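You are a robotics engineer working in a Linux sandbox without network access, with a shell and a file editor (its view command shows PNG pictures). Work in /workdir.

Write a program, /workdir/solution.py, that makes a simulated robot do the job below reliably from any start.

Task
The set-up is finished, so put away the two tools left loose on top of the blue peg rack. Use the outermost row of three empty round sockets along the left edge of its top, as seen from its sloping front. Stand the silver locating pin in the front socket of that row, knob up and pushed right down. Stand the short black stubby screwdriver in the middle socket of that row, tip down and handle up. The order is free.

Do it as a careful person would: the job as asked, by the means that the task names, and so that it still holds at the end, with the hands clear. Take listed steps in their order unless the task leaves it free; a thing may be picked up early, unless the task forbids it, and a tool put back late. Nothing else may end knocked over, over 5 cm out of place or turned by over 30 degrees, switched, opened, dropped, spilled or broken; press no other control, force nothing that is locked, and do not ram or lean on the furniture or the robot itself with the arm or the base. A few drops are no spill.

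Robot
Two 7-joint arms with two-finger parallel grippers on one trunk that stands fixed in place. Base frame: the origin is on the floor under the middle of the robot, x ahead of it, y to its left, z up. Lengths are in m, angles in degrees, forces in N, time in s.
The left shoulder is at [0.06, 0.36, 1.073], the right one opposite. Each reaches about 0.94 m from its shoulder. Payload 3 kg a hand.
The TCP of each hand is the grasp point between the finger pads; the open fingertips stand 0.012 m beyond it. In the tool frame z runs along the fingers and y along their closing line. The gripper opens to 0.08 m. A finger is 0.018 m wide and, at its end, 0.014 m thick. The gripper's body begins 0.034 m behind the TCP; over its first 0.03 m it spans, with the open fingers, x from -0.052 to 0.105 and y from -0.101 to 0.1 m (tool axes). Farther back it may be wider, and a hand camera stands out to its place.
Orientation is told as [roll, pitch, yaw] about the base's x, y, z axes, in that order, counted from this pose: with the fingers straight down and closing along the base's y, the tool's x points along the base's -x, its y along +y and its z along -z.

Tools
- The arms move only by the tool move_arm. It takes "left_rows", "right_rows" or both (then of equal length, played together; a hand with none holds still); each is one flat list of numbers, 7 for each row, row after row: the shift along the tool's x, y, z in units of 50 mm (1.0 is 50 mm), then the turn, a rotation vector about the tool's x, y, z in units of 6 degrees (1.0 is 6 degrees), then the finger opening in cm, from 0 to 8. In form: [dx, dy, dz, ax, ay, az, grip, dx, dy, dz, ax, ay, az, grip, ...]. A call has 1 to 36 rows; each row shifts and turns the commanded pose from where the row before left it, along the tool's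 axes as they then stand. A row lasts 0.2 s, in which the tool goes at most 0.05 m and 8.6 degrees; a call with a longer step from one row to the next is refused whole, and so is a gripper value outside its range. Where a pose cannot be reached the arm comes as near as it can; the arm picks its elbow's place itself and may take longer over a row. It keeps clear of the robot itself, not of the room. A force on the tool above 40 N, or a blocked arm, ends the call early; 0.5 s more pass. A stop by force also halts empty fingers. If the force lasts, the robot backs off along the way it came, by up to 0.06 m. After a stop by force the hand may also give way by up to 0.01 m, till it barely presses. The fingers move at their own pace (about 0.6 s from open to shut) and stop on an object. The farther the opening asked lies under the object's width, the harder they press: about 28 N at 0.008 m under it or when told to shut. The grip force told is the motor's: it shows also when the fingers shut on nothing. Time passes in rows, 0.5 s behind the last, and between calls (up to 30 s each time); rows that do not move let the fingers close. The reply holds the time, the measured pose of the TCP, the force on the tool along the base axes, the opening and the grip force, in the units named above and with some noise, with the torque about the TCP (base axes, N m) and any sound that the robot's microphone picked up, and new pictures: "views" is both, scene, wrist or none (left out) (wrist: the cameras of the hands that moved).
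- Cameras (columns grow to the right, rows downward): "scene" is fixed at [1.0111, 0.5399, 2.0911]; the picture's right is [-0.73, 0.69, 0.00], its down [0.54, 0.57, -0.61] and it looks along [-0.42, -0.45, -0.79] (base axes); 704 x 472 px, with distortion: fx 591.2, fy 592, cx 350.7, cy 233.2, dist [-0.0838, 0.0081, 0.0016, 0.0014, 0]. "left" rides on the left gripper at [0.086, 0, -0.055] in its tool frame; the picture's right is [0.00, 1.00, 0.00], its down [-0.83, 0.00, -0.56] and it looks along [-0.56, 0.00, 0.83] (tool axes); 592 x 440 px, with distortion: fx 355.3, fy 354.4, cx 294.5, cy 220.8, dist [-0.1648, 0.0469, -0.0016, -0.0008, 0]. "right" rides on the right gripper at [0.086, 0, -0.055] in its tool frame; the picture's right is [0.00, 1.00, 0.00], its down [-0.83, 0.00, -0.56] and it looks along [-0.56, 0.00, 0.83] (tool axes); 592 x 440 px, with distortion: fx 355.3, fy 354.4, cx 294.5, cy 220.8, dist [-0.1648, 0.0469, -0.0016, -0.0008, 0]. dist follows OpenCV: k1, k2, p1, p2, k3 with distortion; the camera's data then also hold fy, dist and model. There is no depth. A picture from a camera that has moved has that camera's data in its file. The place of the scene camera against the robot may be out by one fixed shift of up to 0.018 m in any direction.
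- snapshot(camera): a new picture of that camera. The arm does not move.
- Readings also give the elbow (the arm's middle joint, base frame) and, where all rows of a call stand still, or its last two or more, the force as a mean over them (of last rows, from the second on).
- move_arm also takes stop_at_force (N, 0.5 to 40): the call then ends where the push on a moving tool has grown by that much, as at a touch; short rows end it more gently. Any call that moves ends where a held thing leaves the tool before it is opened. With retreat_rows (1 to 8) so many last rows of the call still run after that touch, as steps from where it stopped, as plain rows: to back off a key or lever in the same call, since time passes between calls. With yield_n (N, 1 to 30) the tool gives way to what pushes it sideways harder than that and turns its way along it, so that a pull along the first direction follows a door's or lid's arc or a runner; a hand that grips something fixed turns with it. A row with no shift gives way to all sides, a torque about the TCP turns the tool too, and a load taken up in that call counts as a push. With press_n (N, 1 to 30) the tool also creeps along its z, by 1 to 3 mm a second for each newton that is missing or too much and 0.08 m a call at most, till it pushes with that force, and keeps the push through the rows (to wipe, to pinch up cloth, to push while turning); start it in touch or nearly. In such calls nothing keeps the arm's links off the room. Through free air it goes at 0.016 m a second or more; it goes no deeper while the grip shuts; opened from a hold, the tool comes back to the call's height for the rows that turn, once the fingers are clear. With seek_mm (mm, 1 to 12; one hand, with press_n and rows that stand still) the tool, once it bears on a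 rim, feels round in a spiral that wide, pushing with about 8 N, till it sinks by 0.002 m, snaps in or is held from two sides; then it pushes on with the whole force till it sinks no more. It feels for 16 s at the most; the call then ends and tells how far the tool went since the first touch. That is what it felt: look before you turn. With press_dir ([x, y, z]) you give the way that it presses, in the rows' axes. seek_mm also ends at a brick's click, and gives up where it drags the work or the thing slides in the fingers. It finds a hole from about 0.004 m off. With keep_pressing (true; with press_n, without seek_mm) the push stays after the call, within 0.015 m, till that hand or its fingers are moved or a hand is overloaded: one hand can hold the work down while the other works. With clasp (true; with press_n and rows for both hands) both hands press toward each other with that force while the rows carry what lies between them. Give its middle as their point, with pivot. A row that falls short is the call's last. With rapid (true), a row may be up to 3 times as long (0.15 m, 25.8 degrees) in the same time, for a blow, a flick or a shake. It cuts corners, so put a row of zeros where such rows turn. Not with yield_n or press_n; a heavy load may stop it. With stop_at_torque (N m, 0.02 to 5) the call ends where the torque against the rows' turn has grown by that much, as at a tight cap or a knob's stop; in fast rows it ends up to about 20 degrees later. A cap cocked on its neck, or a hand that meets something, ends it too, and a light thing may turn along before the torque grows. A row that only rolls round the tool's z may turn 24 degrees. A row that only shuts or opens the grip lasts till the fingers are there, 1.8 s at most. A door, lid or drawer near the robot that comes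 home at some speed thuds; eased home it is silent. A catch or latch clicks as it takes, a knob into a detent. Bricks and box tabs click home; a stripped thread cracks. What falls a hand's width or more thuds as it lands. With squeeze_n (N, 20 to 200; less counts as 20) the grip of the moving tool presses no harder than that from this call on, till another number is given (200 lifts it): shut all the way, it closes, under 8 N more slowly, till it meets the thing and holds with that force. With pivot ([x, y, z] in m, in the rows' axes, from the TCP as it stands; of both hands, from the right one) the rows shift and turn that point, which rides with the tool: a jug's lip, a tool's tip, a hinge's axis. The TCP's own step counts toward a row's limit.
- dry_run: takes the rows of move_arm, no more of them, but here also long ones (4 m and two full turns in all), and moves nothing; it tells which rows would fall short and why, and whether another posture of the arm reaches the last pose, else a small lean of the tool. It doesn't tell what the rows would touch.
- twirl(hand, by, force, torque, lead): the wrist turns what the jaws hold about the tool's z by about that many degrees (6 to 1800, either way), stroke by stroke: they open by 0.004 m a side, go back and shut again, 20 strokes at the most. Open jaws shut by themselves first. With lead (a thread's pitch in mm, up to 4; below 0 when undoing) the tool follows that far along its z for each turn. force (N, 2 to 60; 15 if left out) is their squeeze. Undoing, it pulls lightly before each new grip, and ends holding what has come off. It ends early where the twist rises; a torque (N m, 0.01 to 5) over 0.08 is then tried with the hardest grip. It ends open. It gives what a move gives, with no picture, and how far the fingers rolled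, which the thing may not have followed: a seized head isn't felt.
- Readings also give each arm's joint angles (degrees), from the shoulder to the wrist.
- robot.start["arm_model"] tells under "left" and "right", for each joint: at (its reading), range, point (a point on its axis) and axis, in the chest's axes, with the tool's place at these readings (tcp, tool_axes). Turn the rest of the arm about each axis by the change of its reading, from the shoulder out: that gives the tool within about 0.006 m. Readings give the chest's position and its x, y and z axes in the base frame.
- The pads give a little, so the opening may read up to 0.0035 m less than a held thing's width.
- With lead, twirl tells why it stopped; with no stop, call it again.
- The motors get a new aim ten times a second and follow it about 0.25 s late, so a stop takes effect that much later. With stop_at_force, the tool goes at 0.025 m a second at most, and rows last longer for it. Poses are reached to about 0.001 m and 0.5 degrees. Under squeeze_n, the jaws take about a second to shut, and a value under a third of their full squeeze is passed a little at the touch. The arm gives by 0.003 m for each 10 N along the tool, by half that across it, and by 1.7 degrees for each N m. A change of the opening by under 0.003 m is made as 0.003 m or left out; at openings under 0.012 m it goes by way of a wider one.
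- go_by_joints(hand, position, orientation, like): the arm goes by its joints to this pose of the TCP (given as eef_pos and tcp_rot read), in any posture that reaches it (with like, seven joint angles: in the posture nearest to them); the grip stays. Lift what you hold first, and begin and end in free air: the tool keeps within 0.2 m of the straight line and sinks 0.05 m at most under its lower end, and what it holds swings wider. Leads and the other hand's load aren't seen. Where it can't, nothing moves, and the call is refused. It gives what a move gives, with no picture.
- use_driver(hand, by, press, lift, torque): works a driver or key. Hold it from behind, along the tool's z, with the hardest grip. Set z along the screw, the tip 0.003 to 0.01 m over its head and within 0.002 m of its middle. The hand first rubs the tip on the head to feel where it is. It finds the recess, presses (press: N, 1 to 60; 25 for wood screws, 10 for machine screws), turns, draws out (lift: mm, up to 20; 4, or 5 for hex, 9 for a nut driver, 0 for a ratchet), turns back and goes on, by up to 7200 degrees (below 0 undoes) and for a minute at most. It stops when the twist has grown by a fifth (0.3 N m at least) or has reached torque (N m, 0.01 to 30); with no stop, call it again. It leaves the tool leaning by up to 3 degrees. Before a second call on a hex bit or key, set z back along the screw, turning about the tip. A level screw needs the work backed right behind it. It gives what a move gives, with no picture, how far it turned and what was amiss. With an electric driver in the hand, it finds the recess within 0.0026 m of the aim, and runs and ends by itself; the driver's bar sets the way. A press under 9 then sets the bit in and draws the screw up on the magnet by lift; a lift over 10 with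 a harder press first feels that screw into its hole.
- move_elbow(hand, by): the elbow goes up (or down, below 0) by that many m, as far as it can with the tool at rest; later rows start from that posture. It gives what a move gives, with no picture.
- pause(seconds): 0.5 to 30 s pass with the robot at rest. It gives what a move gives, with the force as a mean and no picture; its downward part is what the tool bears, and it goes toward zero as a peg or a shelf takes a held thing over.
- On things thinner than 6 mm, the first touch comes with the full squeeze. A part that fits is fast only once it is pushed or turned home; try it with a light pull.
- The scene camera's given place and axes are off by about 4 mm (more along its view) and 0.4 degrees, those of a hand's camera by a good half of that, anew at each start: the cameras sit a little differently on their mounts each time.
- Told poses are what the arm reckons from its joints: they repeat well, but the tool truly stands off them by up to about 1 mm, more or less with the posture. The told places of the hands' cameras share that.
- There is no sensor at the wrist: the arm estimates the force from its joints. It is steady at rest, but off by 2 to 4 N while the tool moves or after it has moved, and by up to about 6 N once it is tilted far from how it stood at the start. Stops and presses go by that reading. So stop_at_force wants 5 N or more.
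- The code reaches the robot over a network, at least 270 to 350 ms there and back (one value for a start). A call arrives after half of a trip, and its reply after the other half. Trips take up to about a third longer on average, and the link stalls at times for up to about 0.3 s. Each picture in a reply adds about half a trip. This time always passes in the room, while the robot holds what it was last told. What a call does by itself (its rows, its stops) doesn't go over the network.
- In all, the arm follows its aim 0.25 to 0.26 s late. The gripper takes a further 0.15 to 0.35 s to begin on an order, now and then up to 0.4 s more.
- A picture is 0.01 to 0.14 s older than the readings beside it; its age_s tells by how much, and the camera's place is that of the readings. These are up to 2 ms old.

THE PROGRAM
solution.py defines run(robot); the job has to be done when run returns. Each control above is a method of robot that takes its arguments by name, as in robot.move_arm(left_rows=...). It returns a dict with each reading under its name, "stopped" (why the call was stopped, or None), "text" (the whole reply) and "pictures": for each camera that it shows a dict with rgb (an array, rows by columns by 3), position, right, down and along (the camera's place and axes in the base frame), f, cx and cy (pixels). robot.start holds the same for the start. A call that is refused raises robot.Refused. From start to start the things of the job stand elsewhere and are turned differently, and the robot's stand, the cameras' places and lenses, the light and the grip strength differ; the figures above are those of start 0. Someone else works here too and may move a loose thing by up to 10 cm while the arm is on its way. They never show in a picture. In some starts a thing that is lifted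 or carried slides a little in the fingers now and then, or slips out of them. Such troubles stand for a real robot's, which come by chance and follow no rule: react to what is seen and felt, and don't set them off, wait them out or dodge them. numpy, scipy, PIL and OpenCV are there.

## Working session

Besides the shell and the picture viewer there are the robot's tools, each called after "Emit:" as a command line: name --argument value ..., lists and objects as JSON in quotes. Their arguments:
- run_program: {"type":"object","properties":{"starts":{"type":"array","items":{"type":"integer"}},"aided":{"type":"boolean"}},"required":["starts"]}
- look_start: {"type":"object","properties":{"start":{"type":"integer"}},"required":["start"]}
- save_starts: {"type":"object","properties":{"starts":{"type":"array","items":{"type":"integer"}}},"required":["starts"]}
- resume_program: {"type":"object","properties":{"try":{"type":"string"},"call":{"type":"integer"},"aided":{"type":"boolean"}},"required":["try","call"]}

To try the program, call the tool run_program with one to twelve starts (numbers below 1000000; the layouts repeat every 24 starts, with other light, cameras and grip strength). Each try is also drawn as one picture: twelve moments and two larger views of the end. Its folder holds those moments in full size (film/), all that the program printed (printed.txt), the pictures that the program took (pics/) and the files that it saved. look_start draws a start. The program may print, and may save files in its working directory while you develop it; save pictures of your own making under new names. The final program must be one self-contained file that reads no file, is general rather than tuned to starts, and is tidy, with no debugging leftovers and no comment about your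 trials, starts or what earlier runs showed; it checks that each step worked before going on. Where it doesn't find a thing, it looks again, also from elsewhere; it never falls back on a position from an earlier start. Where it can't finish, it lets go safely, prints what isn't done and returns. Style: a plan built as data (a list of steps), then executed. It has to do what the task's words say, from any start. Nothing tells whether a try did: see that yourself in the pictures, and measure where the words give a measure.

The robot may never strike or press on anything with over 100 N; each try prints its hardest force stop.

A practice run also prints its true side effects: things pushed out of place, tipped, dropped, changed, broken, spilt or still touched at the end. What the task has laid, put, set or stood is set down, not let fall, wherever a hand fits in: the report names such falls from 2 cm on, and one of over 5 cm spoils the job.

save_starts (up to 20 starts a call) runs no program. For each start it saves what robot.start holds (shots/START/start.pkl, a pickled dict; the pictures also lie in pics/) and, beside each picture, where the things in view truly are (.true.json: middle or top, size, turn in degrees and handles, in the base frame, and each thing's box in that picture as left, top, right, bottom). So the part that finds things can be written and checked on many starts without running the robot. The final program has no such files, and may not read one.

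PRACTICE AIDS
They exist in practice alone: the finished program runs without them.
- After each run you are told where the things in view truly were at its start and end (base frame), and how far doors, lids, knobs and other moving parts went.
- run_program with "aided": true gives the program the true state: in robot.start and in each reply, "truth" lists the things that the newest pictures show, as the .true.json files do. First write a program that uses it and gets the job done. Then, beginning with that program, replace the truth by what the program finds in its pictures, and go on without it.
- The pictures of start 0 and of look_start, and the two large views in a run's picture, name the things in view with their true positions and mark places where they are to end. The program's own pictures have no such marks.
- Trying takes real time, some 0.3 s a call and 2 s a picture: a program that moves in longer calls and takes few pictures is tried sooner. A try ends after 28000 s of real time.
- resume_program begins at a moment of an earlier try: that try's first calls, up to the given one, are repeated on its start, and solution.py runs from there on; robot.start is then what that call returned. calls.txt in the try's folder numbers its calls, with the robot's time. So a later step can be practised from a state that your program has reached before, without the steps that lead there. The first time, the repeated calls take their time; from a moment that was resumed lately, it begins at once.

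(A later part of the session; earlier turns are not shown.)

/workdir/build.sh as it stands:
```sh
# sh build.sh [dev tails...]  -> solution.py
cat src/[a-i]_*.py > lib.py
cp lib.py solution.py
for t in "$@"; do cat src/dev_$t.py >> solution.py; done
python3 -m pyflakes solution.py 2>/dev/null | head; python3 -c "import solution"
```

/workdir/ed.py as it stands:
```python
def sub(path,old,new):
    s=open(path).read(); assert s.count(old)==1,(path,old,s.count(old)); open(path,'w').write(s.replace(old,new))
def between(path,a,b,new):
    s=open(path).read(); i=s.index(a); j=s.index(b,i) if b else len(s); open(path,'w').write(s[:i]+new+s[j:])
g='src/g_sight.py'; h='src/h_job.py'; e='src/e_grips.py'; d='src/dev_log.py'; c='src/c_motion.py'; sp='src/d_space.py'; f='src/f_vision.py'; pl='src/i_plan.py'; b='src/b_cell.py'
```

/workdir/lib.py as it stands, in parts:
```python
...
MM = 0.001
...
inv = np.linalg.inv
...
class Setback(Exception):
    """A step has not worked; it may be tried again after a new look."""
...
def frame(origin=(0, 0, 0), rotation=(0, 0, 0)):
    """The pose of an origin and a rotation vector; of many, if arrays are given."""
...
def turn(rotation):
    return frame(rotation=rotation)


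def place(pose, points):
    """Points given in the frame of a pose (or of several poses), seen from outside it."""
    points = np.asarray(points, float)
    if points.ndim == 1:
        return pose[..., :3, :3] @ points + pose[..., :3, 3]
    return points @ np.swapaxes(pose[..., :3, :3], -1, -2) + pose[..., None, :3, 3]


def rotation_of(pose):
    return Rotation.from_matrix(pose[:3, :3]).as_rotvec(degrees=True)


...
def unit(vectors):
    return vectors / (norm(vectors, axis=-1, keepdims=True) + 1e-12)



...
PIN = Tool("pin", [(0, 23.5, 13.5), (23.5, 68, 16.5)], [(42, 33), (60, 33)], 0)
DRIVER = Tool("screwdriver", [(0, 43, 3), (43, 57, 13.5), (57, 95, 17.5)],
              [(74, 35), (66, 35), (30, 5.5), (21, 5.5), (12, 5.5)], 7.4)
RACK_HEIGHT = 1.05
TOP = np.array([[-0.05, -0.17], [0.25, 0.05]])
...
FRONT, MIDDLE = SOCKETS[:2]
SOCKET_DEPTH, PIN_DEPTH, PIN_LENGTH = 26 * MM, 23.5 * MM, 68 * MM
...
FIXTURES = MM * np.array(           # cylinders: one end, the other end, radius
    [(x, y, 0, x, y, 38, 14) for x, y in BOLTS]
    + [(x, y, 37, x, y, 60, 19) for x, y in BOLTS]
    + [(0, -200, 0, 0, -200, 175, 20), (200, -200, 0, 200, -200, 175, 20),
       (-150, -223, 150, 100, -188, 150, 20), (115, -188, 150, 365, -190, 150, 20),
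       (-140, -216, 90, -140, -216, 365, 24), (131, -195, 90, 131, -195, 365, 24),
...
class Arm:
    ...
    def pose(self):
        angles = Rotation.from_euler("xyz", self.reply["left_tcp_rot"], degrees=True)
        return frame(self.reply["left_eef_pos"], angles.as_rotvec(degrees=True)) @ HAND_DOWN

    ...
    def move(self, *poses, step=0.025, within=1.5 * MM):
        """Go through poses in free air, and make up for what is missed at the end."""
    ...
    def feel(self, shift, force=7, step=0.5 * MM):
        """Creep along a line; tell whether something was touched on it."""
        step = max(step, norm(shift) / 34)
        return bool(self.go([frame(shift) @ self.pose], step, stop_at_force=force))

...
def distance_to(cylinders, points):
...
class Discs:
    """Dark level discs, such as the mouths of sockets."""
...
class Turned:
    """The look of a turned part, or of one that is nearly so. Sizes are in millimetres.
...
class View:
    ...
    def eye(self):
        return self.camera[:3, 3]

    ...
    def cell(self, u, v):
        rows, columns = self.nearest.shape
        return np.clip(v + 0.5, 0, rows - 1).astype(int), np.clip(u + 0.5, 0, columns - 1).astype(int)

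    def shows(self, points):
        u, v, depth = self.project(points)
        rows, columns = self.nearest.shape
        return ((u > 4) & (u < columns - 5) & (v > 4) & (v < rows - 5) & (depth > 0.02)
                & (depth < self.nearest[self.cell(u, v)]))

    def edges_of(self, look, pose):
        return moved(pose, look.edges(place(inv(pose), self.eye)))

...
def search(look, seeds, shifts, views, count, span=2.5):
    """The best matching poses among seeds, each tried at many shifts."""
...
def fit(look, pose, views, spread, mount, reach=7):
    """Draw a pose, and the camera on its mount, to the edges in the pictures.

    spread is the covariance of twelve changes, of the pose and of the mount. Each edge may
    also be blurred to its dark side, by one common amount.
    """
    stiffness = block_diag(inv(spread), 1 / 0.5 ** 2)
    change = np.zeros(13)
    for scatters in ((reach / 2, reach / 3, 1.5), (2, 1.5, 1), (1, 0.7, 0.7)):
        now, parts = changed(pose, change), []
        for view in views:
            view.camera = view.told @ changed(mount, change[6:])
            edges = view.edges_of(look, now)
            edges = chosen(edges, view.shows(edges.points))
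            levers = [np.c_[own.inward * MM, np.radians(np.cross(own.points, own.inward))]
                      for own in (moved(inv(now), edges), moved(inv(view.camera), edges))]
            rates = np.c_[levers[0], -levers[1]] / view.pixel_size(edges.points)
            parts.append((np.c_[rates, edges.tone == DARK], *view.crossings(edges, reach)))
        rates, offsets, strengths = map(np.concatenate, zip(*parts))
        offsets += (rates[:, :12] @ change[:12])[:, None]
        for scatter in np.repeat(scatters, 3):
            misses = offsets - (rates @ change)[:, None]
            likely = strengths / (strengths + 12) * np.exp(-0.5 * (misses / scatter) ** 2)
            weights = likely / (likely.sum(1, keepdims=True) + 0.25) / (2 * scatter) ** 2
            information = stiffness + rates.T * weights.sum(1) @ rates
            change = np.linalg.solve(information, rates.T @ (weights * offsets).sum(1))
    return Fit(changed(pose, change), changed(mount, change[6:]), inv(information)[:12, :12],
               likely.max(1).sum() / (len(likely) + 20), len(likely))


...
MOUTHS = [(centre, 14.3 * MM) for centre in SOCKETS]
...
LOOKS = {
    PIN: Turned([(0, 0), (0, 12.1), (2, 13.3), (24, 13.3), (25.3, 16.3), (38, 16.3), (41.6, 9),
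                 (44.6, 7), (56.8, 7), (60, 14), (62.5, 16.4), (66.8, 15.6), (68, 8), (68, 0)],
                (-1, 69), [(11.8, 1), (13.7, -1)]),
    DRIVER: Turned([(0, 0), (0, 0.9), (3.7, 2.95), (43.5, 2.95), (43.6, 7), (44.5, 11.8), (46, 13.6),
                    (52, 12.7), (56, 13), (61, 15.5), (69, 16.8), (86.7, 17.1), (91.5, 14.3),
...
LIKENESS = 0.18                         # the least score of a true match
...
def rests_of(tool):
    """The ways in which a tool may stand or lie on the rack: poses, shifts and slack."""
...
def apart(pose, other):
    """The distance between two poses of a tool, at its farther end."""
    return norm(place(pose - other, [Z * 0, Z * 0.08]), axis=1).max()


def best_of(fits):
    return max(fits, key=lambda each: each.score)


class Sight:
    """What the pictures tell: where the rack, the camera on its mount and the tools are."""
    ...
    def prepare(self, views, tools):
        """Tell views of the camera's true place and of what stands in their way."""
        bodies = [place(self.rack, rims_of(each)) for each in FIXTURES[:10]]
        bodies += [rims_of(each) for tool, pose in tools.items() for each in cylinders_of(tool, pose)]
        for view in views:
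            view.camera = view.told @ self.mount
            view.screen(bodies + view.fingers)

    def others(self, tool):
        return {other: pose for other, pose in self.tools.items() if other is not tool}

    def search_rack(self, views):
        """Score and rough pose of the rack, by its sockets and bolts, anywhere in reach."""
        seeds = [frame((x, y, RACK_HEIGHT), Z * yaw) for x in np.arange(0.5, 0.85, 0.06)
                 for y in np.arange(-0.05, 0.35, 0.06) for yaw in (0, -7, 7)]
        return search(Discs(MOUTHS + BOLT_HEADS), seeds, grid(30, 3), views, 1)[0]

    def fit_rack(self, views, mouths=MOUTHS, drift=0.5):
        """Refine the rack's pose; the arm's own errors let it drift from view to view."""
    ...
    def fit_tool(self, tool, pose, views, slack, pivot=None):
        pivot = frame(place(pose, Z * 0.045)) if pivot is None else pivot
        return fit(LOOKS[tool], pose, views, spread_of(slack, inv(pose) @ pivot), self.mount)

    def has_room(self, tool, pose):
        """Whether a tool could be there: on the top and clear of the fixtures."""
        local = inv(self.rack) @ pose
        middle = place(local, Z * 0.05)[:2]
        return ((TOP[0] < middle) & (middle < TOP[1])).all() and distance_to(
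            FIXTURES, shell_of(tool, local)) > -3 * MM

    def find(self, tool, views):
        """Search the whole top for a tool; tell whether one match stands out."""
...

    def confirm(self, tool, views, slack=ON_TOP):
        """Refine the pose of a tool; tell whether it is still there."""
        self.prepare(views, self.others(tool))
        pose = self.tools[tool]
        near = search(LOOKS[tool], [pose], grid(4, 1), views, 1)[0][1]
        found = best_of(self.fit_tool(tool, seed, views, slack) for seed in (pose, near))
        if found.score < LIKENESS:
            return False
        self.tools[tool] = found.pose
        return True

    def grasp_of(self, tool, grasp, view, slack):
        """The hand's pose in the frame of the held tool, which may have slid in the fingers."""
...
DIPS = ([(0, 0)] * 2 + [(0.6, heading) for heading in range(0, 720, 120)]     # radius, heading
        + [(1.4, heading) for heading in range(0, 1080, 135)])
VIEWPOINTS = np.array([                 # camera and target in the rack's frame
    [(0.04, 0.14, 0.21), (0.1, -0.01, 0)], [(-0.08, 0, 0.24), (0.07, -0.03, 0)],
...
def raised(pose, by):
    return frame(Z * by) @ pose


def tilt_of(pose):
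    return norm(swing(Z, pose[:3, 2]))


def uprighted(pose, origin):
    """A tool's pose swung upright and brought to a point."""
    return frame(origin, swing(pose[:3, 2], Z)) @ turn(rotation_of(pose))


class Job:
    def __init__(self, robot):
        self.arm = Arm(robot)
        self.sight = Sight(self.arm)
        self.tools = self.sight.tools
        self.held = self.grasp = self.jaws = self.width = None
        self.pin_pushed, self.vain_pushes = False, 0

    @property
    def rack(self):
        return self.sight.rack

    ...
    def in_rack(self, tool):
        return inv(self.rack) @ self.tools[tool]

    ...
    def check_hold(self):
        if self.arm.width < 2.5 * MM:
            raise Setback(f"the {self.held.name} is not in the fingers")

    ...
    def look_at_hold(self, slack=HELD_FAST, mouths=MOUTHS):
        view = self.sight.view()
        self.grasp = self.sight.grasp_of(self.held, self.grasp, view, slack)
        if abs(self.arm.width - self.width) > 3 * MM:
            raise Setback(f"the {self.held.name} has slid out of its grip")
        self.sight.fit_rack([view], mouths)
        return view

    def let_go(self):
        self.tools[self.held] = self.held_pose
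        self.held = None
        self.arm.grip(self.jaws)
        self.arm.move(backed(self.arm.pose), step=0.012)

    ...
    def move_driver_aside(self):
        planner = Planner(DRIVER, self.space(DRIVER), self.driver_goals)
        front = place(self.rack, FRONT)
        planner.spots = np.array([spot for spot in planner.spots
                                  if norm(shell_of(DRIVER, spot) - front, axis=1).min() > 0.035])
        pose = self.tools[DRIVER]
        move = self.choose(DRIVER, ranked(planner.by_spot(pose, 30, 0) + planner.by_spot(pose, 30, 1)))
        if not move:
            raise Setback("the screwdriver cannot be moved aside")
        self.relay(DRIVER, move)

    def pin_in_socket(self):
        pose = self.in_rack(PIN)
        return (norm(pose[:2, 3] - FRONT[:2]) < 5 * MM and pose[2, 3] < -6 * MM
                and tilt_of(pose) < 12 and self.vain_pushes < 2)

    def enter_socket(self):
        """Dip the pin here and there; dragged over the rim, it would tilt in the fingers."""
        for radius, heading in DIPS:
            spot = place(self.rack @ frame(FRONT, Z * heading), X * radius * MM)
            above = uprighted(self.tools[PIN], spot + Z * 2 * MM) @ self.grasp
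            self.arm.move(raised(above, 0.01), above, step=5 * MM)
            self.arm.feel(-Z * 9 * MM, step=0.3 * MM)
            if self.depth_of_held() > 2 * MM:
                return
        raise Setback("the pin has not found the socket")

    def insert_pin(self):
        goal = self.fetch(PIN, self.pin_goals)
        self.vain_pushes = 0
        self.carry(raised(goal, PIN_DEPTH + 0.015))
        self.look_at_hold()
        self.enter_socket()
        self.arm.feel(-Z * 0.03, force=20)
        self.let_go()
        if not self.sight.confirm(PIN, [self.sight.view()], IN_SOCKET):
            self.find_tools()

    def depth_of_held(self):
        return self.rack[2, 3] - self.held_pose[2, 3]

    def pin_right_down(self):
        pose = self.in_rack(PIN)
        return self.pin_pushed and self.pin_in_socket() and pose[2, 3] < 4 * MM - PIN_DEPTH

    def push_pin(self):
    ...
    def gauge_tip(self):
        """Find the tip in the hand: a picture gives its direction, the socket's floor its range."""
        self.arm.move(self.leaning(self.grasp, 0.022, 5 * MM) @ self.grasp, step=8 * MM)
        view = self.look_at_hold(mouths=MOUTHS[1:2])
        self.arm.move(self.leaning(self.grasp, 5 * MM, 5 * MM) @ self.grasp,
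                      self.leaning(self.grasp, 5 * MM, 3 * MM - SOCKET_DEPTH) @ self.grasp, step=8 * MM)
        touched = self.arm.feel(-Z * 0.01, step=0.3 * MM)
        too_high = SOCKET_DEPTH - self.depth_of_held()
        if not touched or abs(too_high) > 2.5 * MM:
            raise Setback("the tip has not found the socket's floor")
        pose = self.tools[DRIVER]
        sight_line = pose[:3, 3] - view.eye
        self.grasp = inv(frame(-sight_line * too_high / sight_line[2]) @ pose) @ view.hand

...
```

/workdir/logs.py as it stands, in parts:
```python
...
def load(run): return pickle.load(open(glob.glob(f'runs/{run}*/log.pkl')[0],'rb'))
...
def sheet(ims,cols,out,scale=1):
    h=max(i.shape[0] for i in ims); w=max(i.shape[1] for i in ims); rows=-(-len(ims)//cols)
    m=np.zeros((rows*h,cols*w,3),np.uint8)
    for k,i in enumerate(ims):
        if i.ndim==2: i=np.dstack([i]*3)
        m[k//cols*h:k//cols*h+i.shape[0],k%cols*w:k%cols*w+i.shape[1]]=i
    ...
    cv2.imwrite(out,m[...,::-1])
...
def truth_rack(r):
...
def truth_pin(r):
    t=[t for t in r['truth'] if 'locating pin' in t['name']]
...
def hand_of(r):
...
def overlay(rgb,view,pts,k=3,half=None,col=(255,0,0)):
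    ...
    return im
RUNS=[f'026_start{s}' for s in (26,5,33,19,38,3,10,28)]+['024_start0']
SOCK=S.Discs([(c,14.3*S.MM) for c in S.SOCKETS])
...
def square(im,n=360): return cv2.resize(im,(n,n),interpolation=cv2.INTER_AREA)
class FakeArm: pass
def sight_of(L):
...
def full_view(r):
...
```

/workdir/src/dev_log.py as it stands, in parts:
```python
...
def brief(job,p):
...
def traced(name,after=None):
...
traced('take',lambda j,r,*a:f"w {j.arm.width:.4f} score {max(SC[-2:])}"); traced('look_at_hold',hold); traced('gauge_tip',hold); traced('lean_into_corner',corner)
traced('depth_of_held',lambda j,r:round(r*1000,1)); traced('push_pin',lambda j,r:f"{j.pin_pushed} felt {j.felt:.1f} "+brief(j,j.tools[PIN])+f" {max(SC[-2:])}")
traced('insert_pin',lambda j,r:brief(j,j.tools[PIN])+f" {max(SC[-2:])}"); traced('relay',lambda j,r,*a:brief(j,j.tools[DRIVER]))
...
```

View /workdir/m.png

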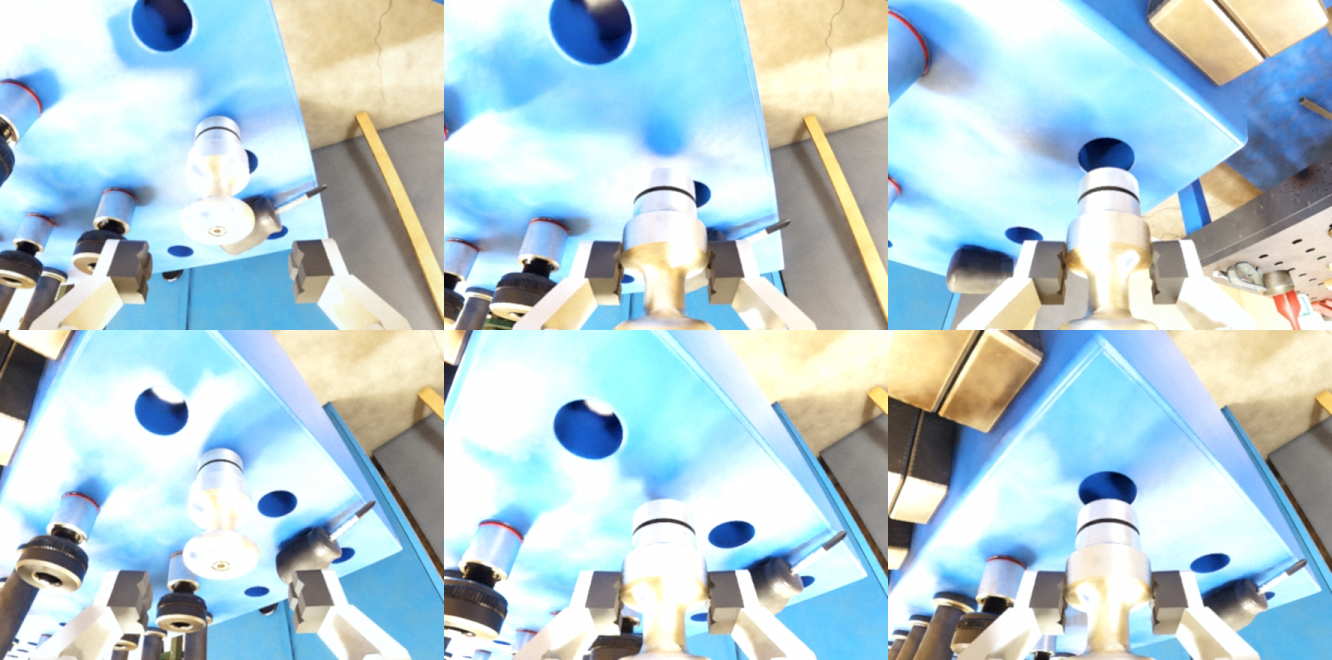

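```bash
cd /workdir; cat > rp.py <<'E'
import sys; from logs import *
np.set_printoptions(precision=1,suppress=True,linewidth=150)
def V(r):
    v=full_view(r); v.hand=hand_of(r); return v
def replay(run,show=False):
    L=load(run); s=S.Sight(FakeArm()); true=truth_rack(L[0][1])
    vs=[V(L[1][1]),V(L[2][1])]; s.rack=true.copy(); s.rack=s.search_rack(vs)[1]; s.fit_rack(vs,drift=4)
    for t in (S.DRIVER,S.PIN): s.find(t,vs)
    print(run,'rack err',(s.rack[:3,3]-true[:3,3])*1000,'mount',s.mount[:3,3]*1000,(S.rotation_of(s.mount)*10).round()/10)
    ims=[]; n=0
    for i,(t,r) in enumerate(L):
        if i<3 or not t.startswith('insert_pin'): continue
        v=V(r)
        if t=='insert_pin/take':
            if n: break
            s.fit_rack([v]); s.confirm(S.PIN,[v]); g=None
        elif t=='insert_pin/look_at_hold':
            first=g is None
            if first: g=S.inv(s.tools[S.PIN])@S.raised(v.hand,-0.015)
            g=s.grasp_of(S.PIN,g,v,S.JUST_GRIPPED if first else S.HELD_FAST); s.fit_rack([v]); n+=1
            if not first and n==2:
                e=S.LOOKS[S.PIN]; v.camera=v.told@s.mount
                pts=np.vstack([v.edges_of(e,s.tools[S.PIN]).points,v.edges_of(S.Discs(S.MOUTHS[:1]),s.rack).points])
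                ims.append(square(overlay(r['pictures']['left']['rgb'],v,pts,k=3),500))
        else: continue
        tp=truth_pin(r); H=hand_of(r); hx=S.unit(H[:3,0]*(1,1,0)); B=np.array([hx,np.cross(S.Z,hx),S.Z])
        if tp is not None: print('  ',i,t[11:],'pin err',B@(s.tools[S.PIN][:3,3]-tp[:3,3])*1000,'rack err',B@(s.rack[:3,3]-true[:3,3])*1000,'rel',B@(s.tools[S.PIN][:3,3]-tp[:3,3]-s.rack[:3,3]+true[:3,3])*1000,'tilt',round(S.tilt_of(s.tools[S.PIN]),1))
    return ims
ims=sum((replay(r) for r in sys.argv[1:]),[]); sheet(ims,3,'m.png',1)
E
python3 rp.py 036 035 033 032 031 029
```

```text
036 rack err [-1.1  1.4  2.1] mount [0.1 1.3 1.3] [-0.1  0.2  0.1]
   3 take pin err [ 2.7 -0.9  2.3] rack err [ 1.6 -0.8  1.7] rel [ 1.1 -0.2  0.7] tilt 0.9
   4 look_at_hold pin err [ 1.8 -0.9  1.7] rack err [ 1.4 -0.7  1.6] rel [ 0.3 -0.2  0.2] tilt 0.4
   5 look_at_hold pin err [ 1.2 -0.7  1.9] rack err [ 0.  -1.   0.9] rel [1.1 0.4 0.9] tilt 0.1
035 rack err [-0.5  0.3  2.6] mount [1.3 1.5 1.9] [ 0.1 -0.1 -0.1]
   3 take pin err [1.5 0.1 1.2] rack err [0.4 0.1 0.6] rel [ 1.1 -0.   0.6] tilt 0.2
   4 look_at_hold pin err [ 0.8 -0.   0.4] rack err [0.2 0.1 0.5] rel [ 0.6 -0.2 -0.1] tilt 0.2
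   5 look_at_hold pin err [1.6 0.2 0.8] rack err [0.3 0.2 0.2] rel [ 1.3 -0.   0.6] tilt 0.1
033 rack err [ 0.   0.1 -2.1] mount [-1.2 -0.5 -1.6] [-0.1 -0.   0.1]
032 rack err [-0.1  1.   1.3] mount [0.1 1.3 1.6] [-0.1  0.   0. ]
031 rack err [ 0.   0.2 -2.1] mount [-1.1 -0.6 -1.7] [-0.1 -0.   0.1]
   3 take pin err [ 0.7 -0.4 -1.7] rack err [ 0.1 -0.4 -2. ] rel [0.7 0.  0.3] tilt 0.5
   4 look_at_hold pin err [ 0.4 -0.5 -1.6] rack err [-0.2 -0.4 -1.8] rel [ 0.5 -0.1  0.2] tilt 0.1
   5 look_at_hold pin err [ 0.4 -0.8 -1.5] rack err [-0.3 -0.3 -1.8] rel [ 0.7 -0.5  0.3] tilt 0.1
029 rack err [ 0.   0.1 -2.1] mount [-1.2 -0.6 -1.7] [-0.1 -0.   0.1]
   3 take pin err [ 0.6 -0.5 -1.8] rack err [ 0.1 -0.5 -1.9] rel [ 0.6 -0.   0.1] tilt 0.7
   4 look_at_hold pin err [ 0.4 -0.7 -1.9] rack err [-0.1 -0.5 -1.7] rel [ 0.5 -0.2 -0.2] tilt 0.1
   5 look_at_hold pin err [ 1.7 -3.4 -1.5] rack err [ 0.  -0.3 -1.8] rel [ 1.7 -3.1  0.3] tilt 5.1
```

View /workdir/m.png

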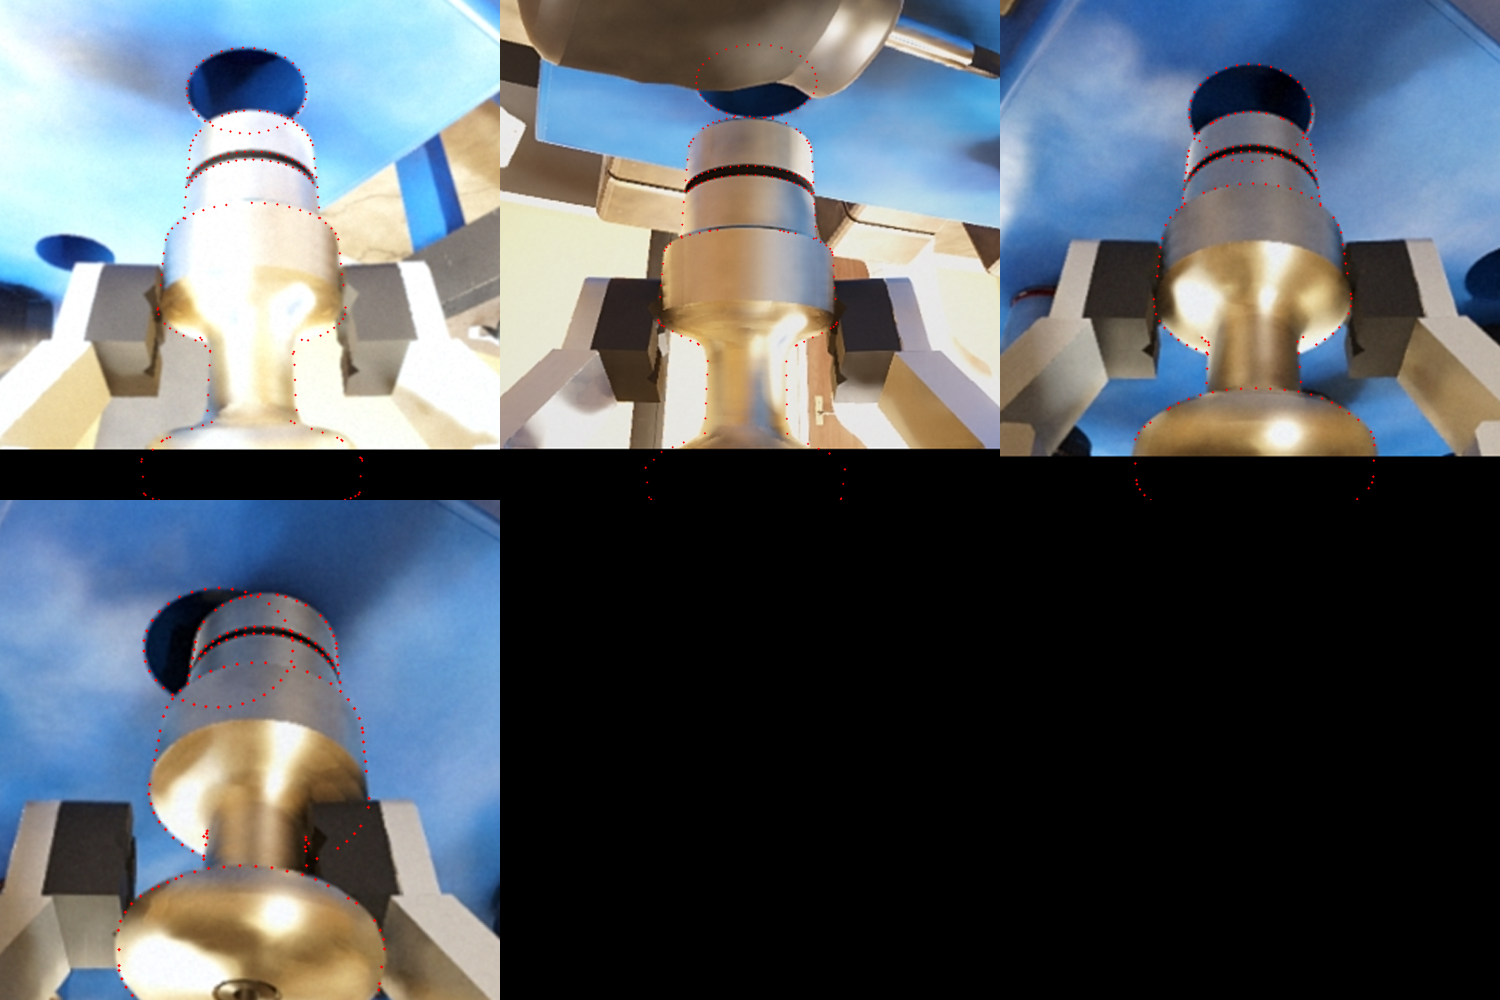

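```bash
cd /workdir; cat > t.py <<'E'
from logs import *
np.set_printoptions(precision=2,suppress=True,linewidth=150)
def V(r):
    v=full_view(r); v.hand=hand_of(r); return v
data=[]
for run in RUNS[:8]+['036','035','031','034']:
    L=load(run); s=sight_of(L) if run.startswith('026') else None
    if s is None:
        s=S.Sight(FakeArm()); vs=[V(L[1][1]),V(L[2][1])]+[V(r) for t,r in L if t.endswith('take')][:4]
        f=S.fit(SOCK,truth_rack(L[0][1]),vs,np.diag(np.array([.5,.5,.5,.01,.01,.1,2,2,2,.25,.25,.25])**2),np.eye(4)); s.rack,s.mount=f.pose,f.mount
    for t,r in L[3:]:
        tp=truth_pin(r)
        if tp is not None and ('pin_' in t or 'insert_pin/look' in t) and 0.030<r['left_gripper_width']<0.034: data.append((run,t,s,r,tp))
print(len(data))
base=np.array([(0, 0), (0, 12.1), (2, 13.3), (24, 13.3), (25.3, 16.3), (38, 16.3), (41.6, 9),(44.6, 7), (56.8, 7), (60, 14), (62.5, 16.4), (66.8, 15.6), (68, 8), (68, 0)])
for dr in (0,.1,.2,.3):
    p=base.copy(); p[1:-1,1]+=dr; S.LOOKS[S.PIN]=S.Turned(p,(-1,69),[(11.8,1),(13.7,-1)]); E=[]
    for run,t,s,r,tp in data:
        v=V(r); s.prepare([v],{}); f=s.fit_tool(S.PIN,tp,[v],S.JUST_GRIPPED,v.hand); f=s.fit_tool(S.PIN,f.pose,[v],S.HELD_FAST,v.hand)
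        hx=S.unit(v.hand[:3,0]*(1,1,0)); B=np.array([hx,np.cross(S.Z,hx),S.Z]); E.append([*(B@(f.pose[:3,3]-tp[:3,3])*1000),f.score])
    E=np.array(E); print(dr,np.median(E,0),E.std(0))
E
python3 t.py
```

```text
42
0 [ 0.33 -0.2   0.4   0.4 ] [0.79 0.74 0.44 0.06]
0.1 [-0.   -0.28  0.26  0.41] [0.81 0.73 0.42 0.06]
0.2 [-0.28 -0.26  0.11  0.4 ] [0.85 0.73 0.39 0.06]
0.3 [-0.6  -0.26 -0.06  0.4 ] [0.89 0.72 0.4  0.06]
```

```bash
cd /workdir; python3 - <<'E'
from ed import *
sub(g,"""(0, 12.1), (2, 13.3), (24, 13.3), (25.3, 16.3), (38, 16.3), (41.6, 9),
                 (44.6, 7), (56.8, 7), (60, 14), (62.5, 16.4), (66.8, 15.6), (68, 8), (68, 0)],""","""(0, 12.3), (2, 13.5), (24, 13.5), (25.3, 16.5), (38, 16.5), (41.6, 9.2),
                 (44.6, 7.2), (56.8, 7.2), (60, 14.2), (62.5, 16.6), (66.8, 15.8), (68, 8), (68, 0)],""")
between(h,"DIPS =","VIEWPOINTS = np","DIPS = [place(turn(Z * 137.5 * i), X * 0.33 * MM * i ** 0.5) for i in range(30)]     # a spiral\n")
between(h,"    def enter_socket(self):","    def insert_pin(self):",'''    def enter_socket(self):
        """Dip the pin here and there; dragged over the rim, it would tilt in the fingers."""
        view = self.look_at_hold()
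        for dip in DIPS:
            above = uprighted(self.held_pose, place(self.rack, FRONT + dip + Z * 2.5 * MM))
            self.arm.move(raised(above, 0.01) @ self.grasp, above @ self.grasp, step=5 * MM)
            self.arm.feel(-Z * 9 * MM, step=0.3 * MM)
            self.check_hold()
            if self.depth_of_held() > 2 * MM:
                return
            if self.depth_of_held() > -2 * MM:
                self.correct_range(view, -self.depth_of_held() / 2)
        raise Setback("the pin has not found the socket")

''')
sub(h,"        self.look_at_hold()\n        self.enter_socket()","        self.enter_socket()")
sub(h,"""        pose = self.tools[DRIVER]
        sight_line = pose[:3, 3] - view.eye
        self.grasp = inv(frame(-sight_line * too_high / sight_line[2]) @ pose) @ view.hand
""","        self.correct_range(view, too_high)\n")
sub(h,'''        """Find the tip in the hand: a picture gives its direction, the socket's floor its range."""''','''        """Find the tip in the hand: by a picture, and by a touch on the socket's floor."""''')
sub(h,"    def let_go(self):",'''    def correct_range(self, view, too_high):
        """A picture tells the direction of the held tool well, but a touch tells its range."""
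        pose = view.hand @ inv(self.grasp)
        sight_line = pose[:3, 3] - view.eye
        self.grasp = inv(frame(-sight_line * too_high / sight_line[2]) @ pose) @ view.hand

    def let_go(self):''')
sub(d,"traced('depth_of_held',lambda j,r:round(r*1000,1)); ","traced('correct_range',lambda j,r,v,t:f'{t*1000:.1f} '+brief(j,j.held_pose)); traced('enter_socket',lambda j,r:brief(j,j.held_pose)); ")
E
sh build.sh log; grep -E "choose|relay|Setback|SETBACK|find_tools" runs/036_start5/trace.txt | cut -c1-170 | sed -n 5,50p
```

```text
[58 p7] choose 0.5 True [ -7.  -8. -45.] hold 42 
[105 p16] find_tools scr [139.6  54.2   6.4] tilt 82.7 to 282 | pin [  0.3  -0.1 -20.5] tilt 1.5 to 131 scr2:0.4 pin2:0.16? pin3:0.15? pin3:0.15? pin3:0.25
[105 p16] choose 18.5 False [-27. -14. -79.] hold 75 [106.7  85.6   6.5] tilt 82.6 to 240
[117 p18] relay [106.3  88.1   6.5] tilt 83.3 to 241
[117 p18] choose 7.8 False [  11.  -14. -117.] hold 75 [194.   -3.1   6.5] tilt 82.6 to 160
[129 p20] relay [193.3  -1.7   6.3] tilt 82.8 to 161
[129 p20] choose 1.0 True [ -14.  -38. -199.] hold 74 
[177 p29] find_tools scr [ 88.6  -5.7 -25.6] tilt 3.0 to 209 | pin [ -0.1   0.2 -19.7] tilt 1.0 to 129 scr2:0.4 pin2:0.18? pin3:0.18? pin3:0.16? pin3:0.24
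[177 p29] choose 0.9 True [-41.  -4. -88.] hold 74 
[202 p36] find_tools scr [ 90.   -5.1 -25.4] tilt 4.8 to 197 | pin [  0.3   0.5 -19. ] tilt 0.7 to 131 scr2:0.41 pin2:0.17? pin3:0.17? pin3:0.14? pin3:0.23
[202 p36] choose 1.4 True [-28. -35. -44.] hold 74 
[253 p45] find_tools scr [ 91.2  -6.3 -25. ] tilt 4.5 to 191 | pin [ -0.5   0.2 -22.5] tilt 1.7 to 141 scr2:0.41 pin2:0.19? pin3:0.17? pin3:0.14? pin3:0.24
[253 p45] choose 0.7 True [-32. -31. -52.] hold 74 
[277 p52] find_tools scr [112.4  -7.3   7.3] tilt 83.0 to 157 | pin [ -0.4   0.3 -22.4] tilt 1.4 to 138 scr2:0.42 pin2:0.19? pin3:0.18? pin3:0.17? pin3:0.26
[277 p52] choose 10.5 False [ -7.   2. -22.] hold 74 [ 57.3 -50.3   6.5] tilt 82.6 to 80
[289 p54] relay [ 59.2 -49.7   7.8] tilt 82.7 to 80
[289 p54] choose 1.2 True [-41.   2.  76.] hold 75 
[336 p63] find_tools scr [ 89.4  -5.2 -25.1] tilt 3.2 to 185 | pin [  0.9   0.7 -18.7] tilt 1.0 to 136 scr2:0.4 pin2:0.21? pin3:0.17? pin3:0.14? pin3:0.22
[336 p63] choose 1.5 True [-31. -31. -48.] hold 74 
[360 p70] find_tools scr [111.2 -12.    6.2] tilt 82.9 to 167 | pin [ -0.3   0.5 -18.7] tilt 0.9 to 91 scr2:0.42 pin2:0.17? pin3:0.16? pin3:0.17? pin3:0.22
[360 p70] choose 15.1 False [-18. -25. -32.] hold 31 [194.   -3.1   6.5] tilt 82.6 to 160
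[388 p77] find_tools scr [184.6  -6.1   6.8] tilt 83.4 to 140 | pin [ -0.2   1.  -16.7] tilt 0.7 to 89 scr2:0.37 pin2:0.17? pin3:0.18? pin3:0.16? pin3:0.24
[388 p77] relay [184.6  -6.1   6.8] tilt 83.4 to 140
[388 p77] choose 4.9 True [ -31.  -28. -217.] hold 74 
[433 p86] find_tools scr [ 90.3  -6.1 -25. ] tilt 3.0 to 193 | pin [  0.2   0.7 -19.3] tilt 1.0 to 122 scr2:0.4 pin2:0.18? pin3:0.16? pin3:0.14? pin3:0.25
[433 p86] choose 1.1 True [-29. -32. -46.] hold 74 
[457 p93] find_tools scr [ 88.8  -4.8 -25. ] tilt 3.6 to 221 | pin [  0.2   1.  -18.3] tilt 0.8 to 141 scr2:0.4 pin2:0.18? pin3:0.18? pin3:0.16? pin3:0.22
[457 p93] choose 1.8 True [-40.  -3. -89.] hold 74 
[501 p102] find_tools scr [ 88.9  -5.1 -25.8] tilt 2.9 to 203 | pin [  0.1   0.5 -20.2] tilt 1.3 to 138 scr2:0.38 pin2:0.17? pin3:0.14? pin3:0.12? pin3:0.24
[501 p102] choose 0.7 True [-28. -33. -44.] hold 74 
[525 p109] find_tools scr [109.4 -11.3   7.1] tilt 82.8 to 156 | pin [  0.1   0.1 -22.7] tilt 1.8 to 136 scr2:0.39 pin2:0.18? pin3:0.17? pin3:0.17? pin3:0.25
[525 p109] choose 11.5 False [-11. -12. -23.] hold 67 [181.2 -25.2   6.5] tilt 82.6 to 140
[537 p111] relay [181.6 -24.2   6.9] tilt 82.5 to 140
[537 p111] choose 2.0 True [ -26.  -31. -220.] hold 74 
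[580 p120] find_tools scr [ 90.5  -4.  -25.1] tilt 5.5 to 232 | pin [  0.    0.7 -19.3] tilt 0.7 to 122 scr2:0.39 pin2:0.17? pin3:0.17? pin3:0.15? pin3:0.25
[580 p120] choose 1.4 True [-30. -28. -56.] hold 74 
[605 p127] find_tools scr [204.6  70.6   6.6] tilt 82.9 to 219 | pin [  0.2   0.6 -19. ] tilt 1.0 to 117 scr2:0.44 pin2:0.17? pin3:0.16? pin3:0.15? pin3:0.24
[605 p127] choose 1.7 True [  26.  -32. -141.] hold 74 
[651 p136] find_tools scr [ 88.4  -4.6 -25.4] tilt 2.6 to 194 | pin [ -0.1   0.7 -19.3] tilt 1.0 to 132 scr2:0.4 pin2:0.18? pin3:0.15? pin3:0.14? pin3:0.23
[651 p136] choose 1.1 True [-31. -30. -50.] hold 74 
[675 p143] find_tools scr [112.7  -6.8   7.2] tilt 82.9 to 165 | pin [  0.1   0.9 -18.9] tilt 1.1 to 124 scr2:0.42 pin2:0.16? pin3:0.16? pin3:0.15? pin3:0.22
[675 p143] choose 14.3 False [ -15.  -11. -170.] hold 75 [194.   -3.1   6.5] tilt 82.6 to 160
[700 p150] find_tools scr [198.2   4.1   7.6] tilt 83.4 to 168 | pin [  0.3   0.7 -22.5] tilt 1.4 to 158 scr2:0.4 pin2:0.17? pin3:0.17? pin3:0.15? pin3:0.24
[700 p150] relay [198.2   4.1   7.6] tilt 83.4 to 168
[700 p150] choose 1.4 True [ -13.  -40. -189.] hold 75 
[744 p159] find_tools scr [ 90.6  -4.6 -25.4] tilt 3.5 to 196 | pin [  0.3   0.2 -22.2] tilt 2.0 to 143 scr2:0.4 pin2:0.18? pin3:0.15? pin3:0.14? pin3:0.24
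```

```bash
cd /workdir; cat > t.py <<'E'
import sys; from logs import *
np.set_printoptions(precision=1,suppress=True,linewidth=150)
def V(r):
    v=full_view(r); v.hand=hand_of(r); return v
def rivals(s,tool,views):
    s.prepare(views,s.others(tool)); fits=[]
    for seeds,shifts,slack in S.rests_of(tool):
        found=S.search(S.LOOKS[tool],s.rack@np.array(seeds),shifts@s.rack[:3,:3].T,views,40)
        poses=[p for _,p in found if s.has_room(tool,p)][:8]
        poses=[s.fit_tool(tool,p,views,slack).pose for p in poses]; fits+=[s.fit_tool(tool,p,views,slack) for p in poses]
    b=S.best_of(fits); r=max((e.score for e in fits if S.apart(e.pose,b.pose)>.02),default=0)
    return f"{tool.name[:3]} {(S.inv(s.rack)@b.pose)[:3,3]*1000} tilt {S.tilt_of(b.pose):.0f} {b.score:.2f}/{r:.2f}",b
for run in sys.argv[1:]:
    L=load(run); s=S.Sight(FakeArm()); vs=[V(L[1][1]),V(L[2][1])]; s.rack=truth_rack(L[0][1]); s.fit_rack(vs,drift=4)
    ix=[i for i in range(3,len(L)-1) if L[i][0].endswith('find_tools') and L[i+1][0]==L[i][0] and L[i-1][0]!=L[i][0]]
    for i in ix[1:4]:
        vs=[V(L[i][1]),V(L[i+1][1])]; s.tools={}
        a,b=rivals(s,S.DRIVER,vs); s.tools[S.DRIVER]=b.pose; print(run,i,a,'|',rivals(s,S.PIN,vs)[0])
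E
python3 t.py 036 035; python3 - <<'E'
from ed import *
sub(f,"""                & (depth < self.nearest[self.cell(u, v)]))""","""                & (depth < self.nearest[self.cell(u, v)]) & (points[..., 2] > RACK_HEIGHT - 5 * MM))""")
E
sh build.sh log; python3 t.py 036 035
```

```text
036 12 scr [139.8  54.5   6.4] tilt 83 0.40/0.16 | pin [ 91.7 -94.9   0.7] tilt 1 0.17/0.15
036 25 scr [ 90.7  -5.6 -25.6] tilt 3 0.39/0.13 | pin [ -0.3   0.2 -23.1] tilt 1 0.18/0.16
036 32 scr [ 90.   -4.5 -25.2] tilt 5 0.41/0.12 | pin [ 93.9 -94.6  -0.6] tilt 1 0.17/0.16
035 73 scr [103.3  13.8   5.5] tilt 83 0.41/0.23 | pin [  0.3   0.3 -23.9] tilt 0 0.29/0.19
036 12 scr [139.8  54.5   6.4] tilt 83 0.40/0.16 | pin [ -0.7   0.4 -23. ] tilt 1 0.20/0.17
036 25 scr [ 90.6  -6.5 -25.6] tilt 3 0.47/0.13 | pin [ -0.3   0.2 -23.1] tilt 1 0.25/0.16
036 32 scr [ 90.   -4.6 -25.2] tilt 5 0.49/0.12 | pin [ -0.3   0.1 -23. ] tilt 1 0.24/0.17
035 73 scr [103.3  13.8   5.5] tilt 83 0.41/0.21 | pin [  0.4   0.5 -24. ] tilt 0 0.41/0.19
```

```bash
cd /workdir; python3 - <<'E'
from ed import *
between(g,"    def has_room(","    def confirm(",'''    def has_room(self, pose):
        """Whether a tool could be there: on the top and clear of the fixtures."""
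        belly = place(inv(self.rack) @ pose, Z * 0.06)
        on_top = ((TOP[0] < belly[:2]) & (belly[:2] < TOP[1])).all()
        return on_top and distance_to(FIXTURES, belly[None]) > 8 * MM

    def find(self, tool, views):
        """Search the whole top for a tool; a match at a new place has to stand out."""
        self.prepare(views, self.others(tool))
        fits = []
        for seeds, shifts, slack in rests_of(tool):
            found = search(LOOKS[tool], self.rack @ np.array(seeds), shifts @ self.rack[:3, :3].T,
                           views, 40)
            poses = [pose for _, pose in found if self.has_room(pose)][:8]
            poses = [self.fit_tool(tool, pose, views, slack).pose for pose in poses]
            fits += [self.fit_tool(tool, pose, views, slack) for pose in poses]
        best = best_of(fits)
        rivals = [each.score for each in fits if apart(each.pose, best.pose) > 0.02]
        unmoved = tool in self.tools and apart(best.pose, self.tools[tool]) < 0.01
        if best.score < (0.75 * LIKENESS if unmoved else max([LIKENESS, *np.multiply(rivals, 1.3)])):
            return False
        self.tools[tool] = best.pose
        return True

''')
sub(h,"""        pose = self.in_rack(PIN)
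        return self.pin_pushed and self.pin_in_socket() and pose[2, 3] < 4 * MM - PIN_DEPTH
""","        return self.pin_pushed\n")
sub(h,"        self.vain_pushes = 0\n","        self.pin_pushed, self.vain_pushes = False, 0\n")
E
sed -i 's/s.has_room(tool,p)/s.has_room(p)/' t.py; sh build.sh log; python3 t.py 036 035; cp t.py rivals.py
```

```text
036 12 scr [139.8  54.5   6.4] tilt 83 0.40/0.16 | pin [ -0.7   0.4 -23. ] tilt 1 0.20/0.10
036 25 scr [ 90.6  -6.5 -25.6] tilt 3 0.47/0.13 | pin [ -0.3   0.2 -23.1] tilt 1 0.25/0.10
036 32 scr [ 90.   -4.6 -25.2] tilt 5 0.49/0.12 | pin [ -0.3   0.1 -23. ] tilt 1 0.24/0.11
035 73 scr [103.3  13.8   5.5] tilt 83 0.41/0.21 | pin [  0.4   0.5 -24. ] tilt 0 0.41/0.14
```

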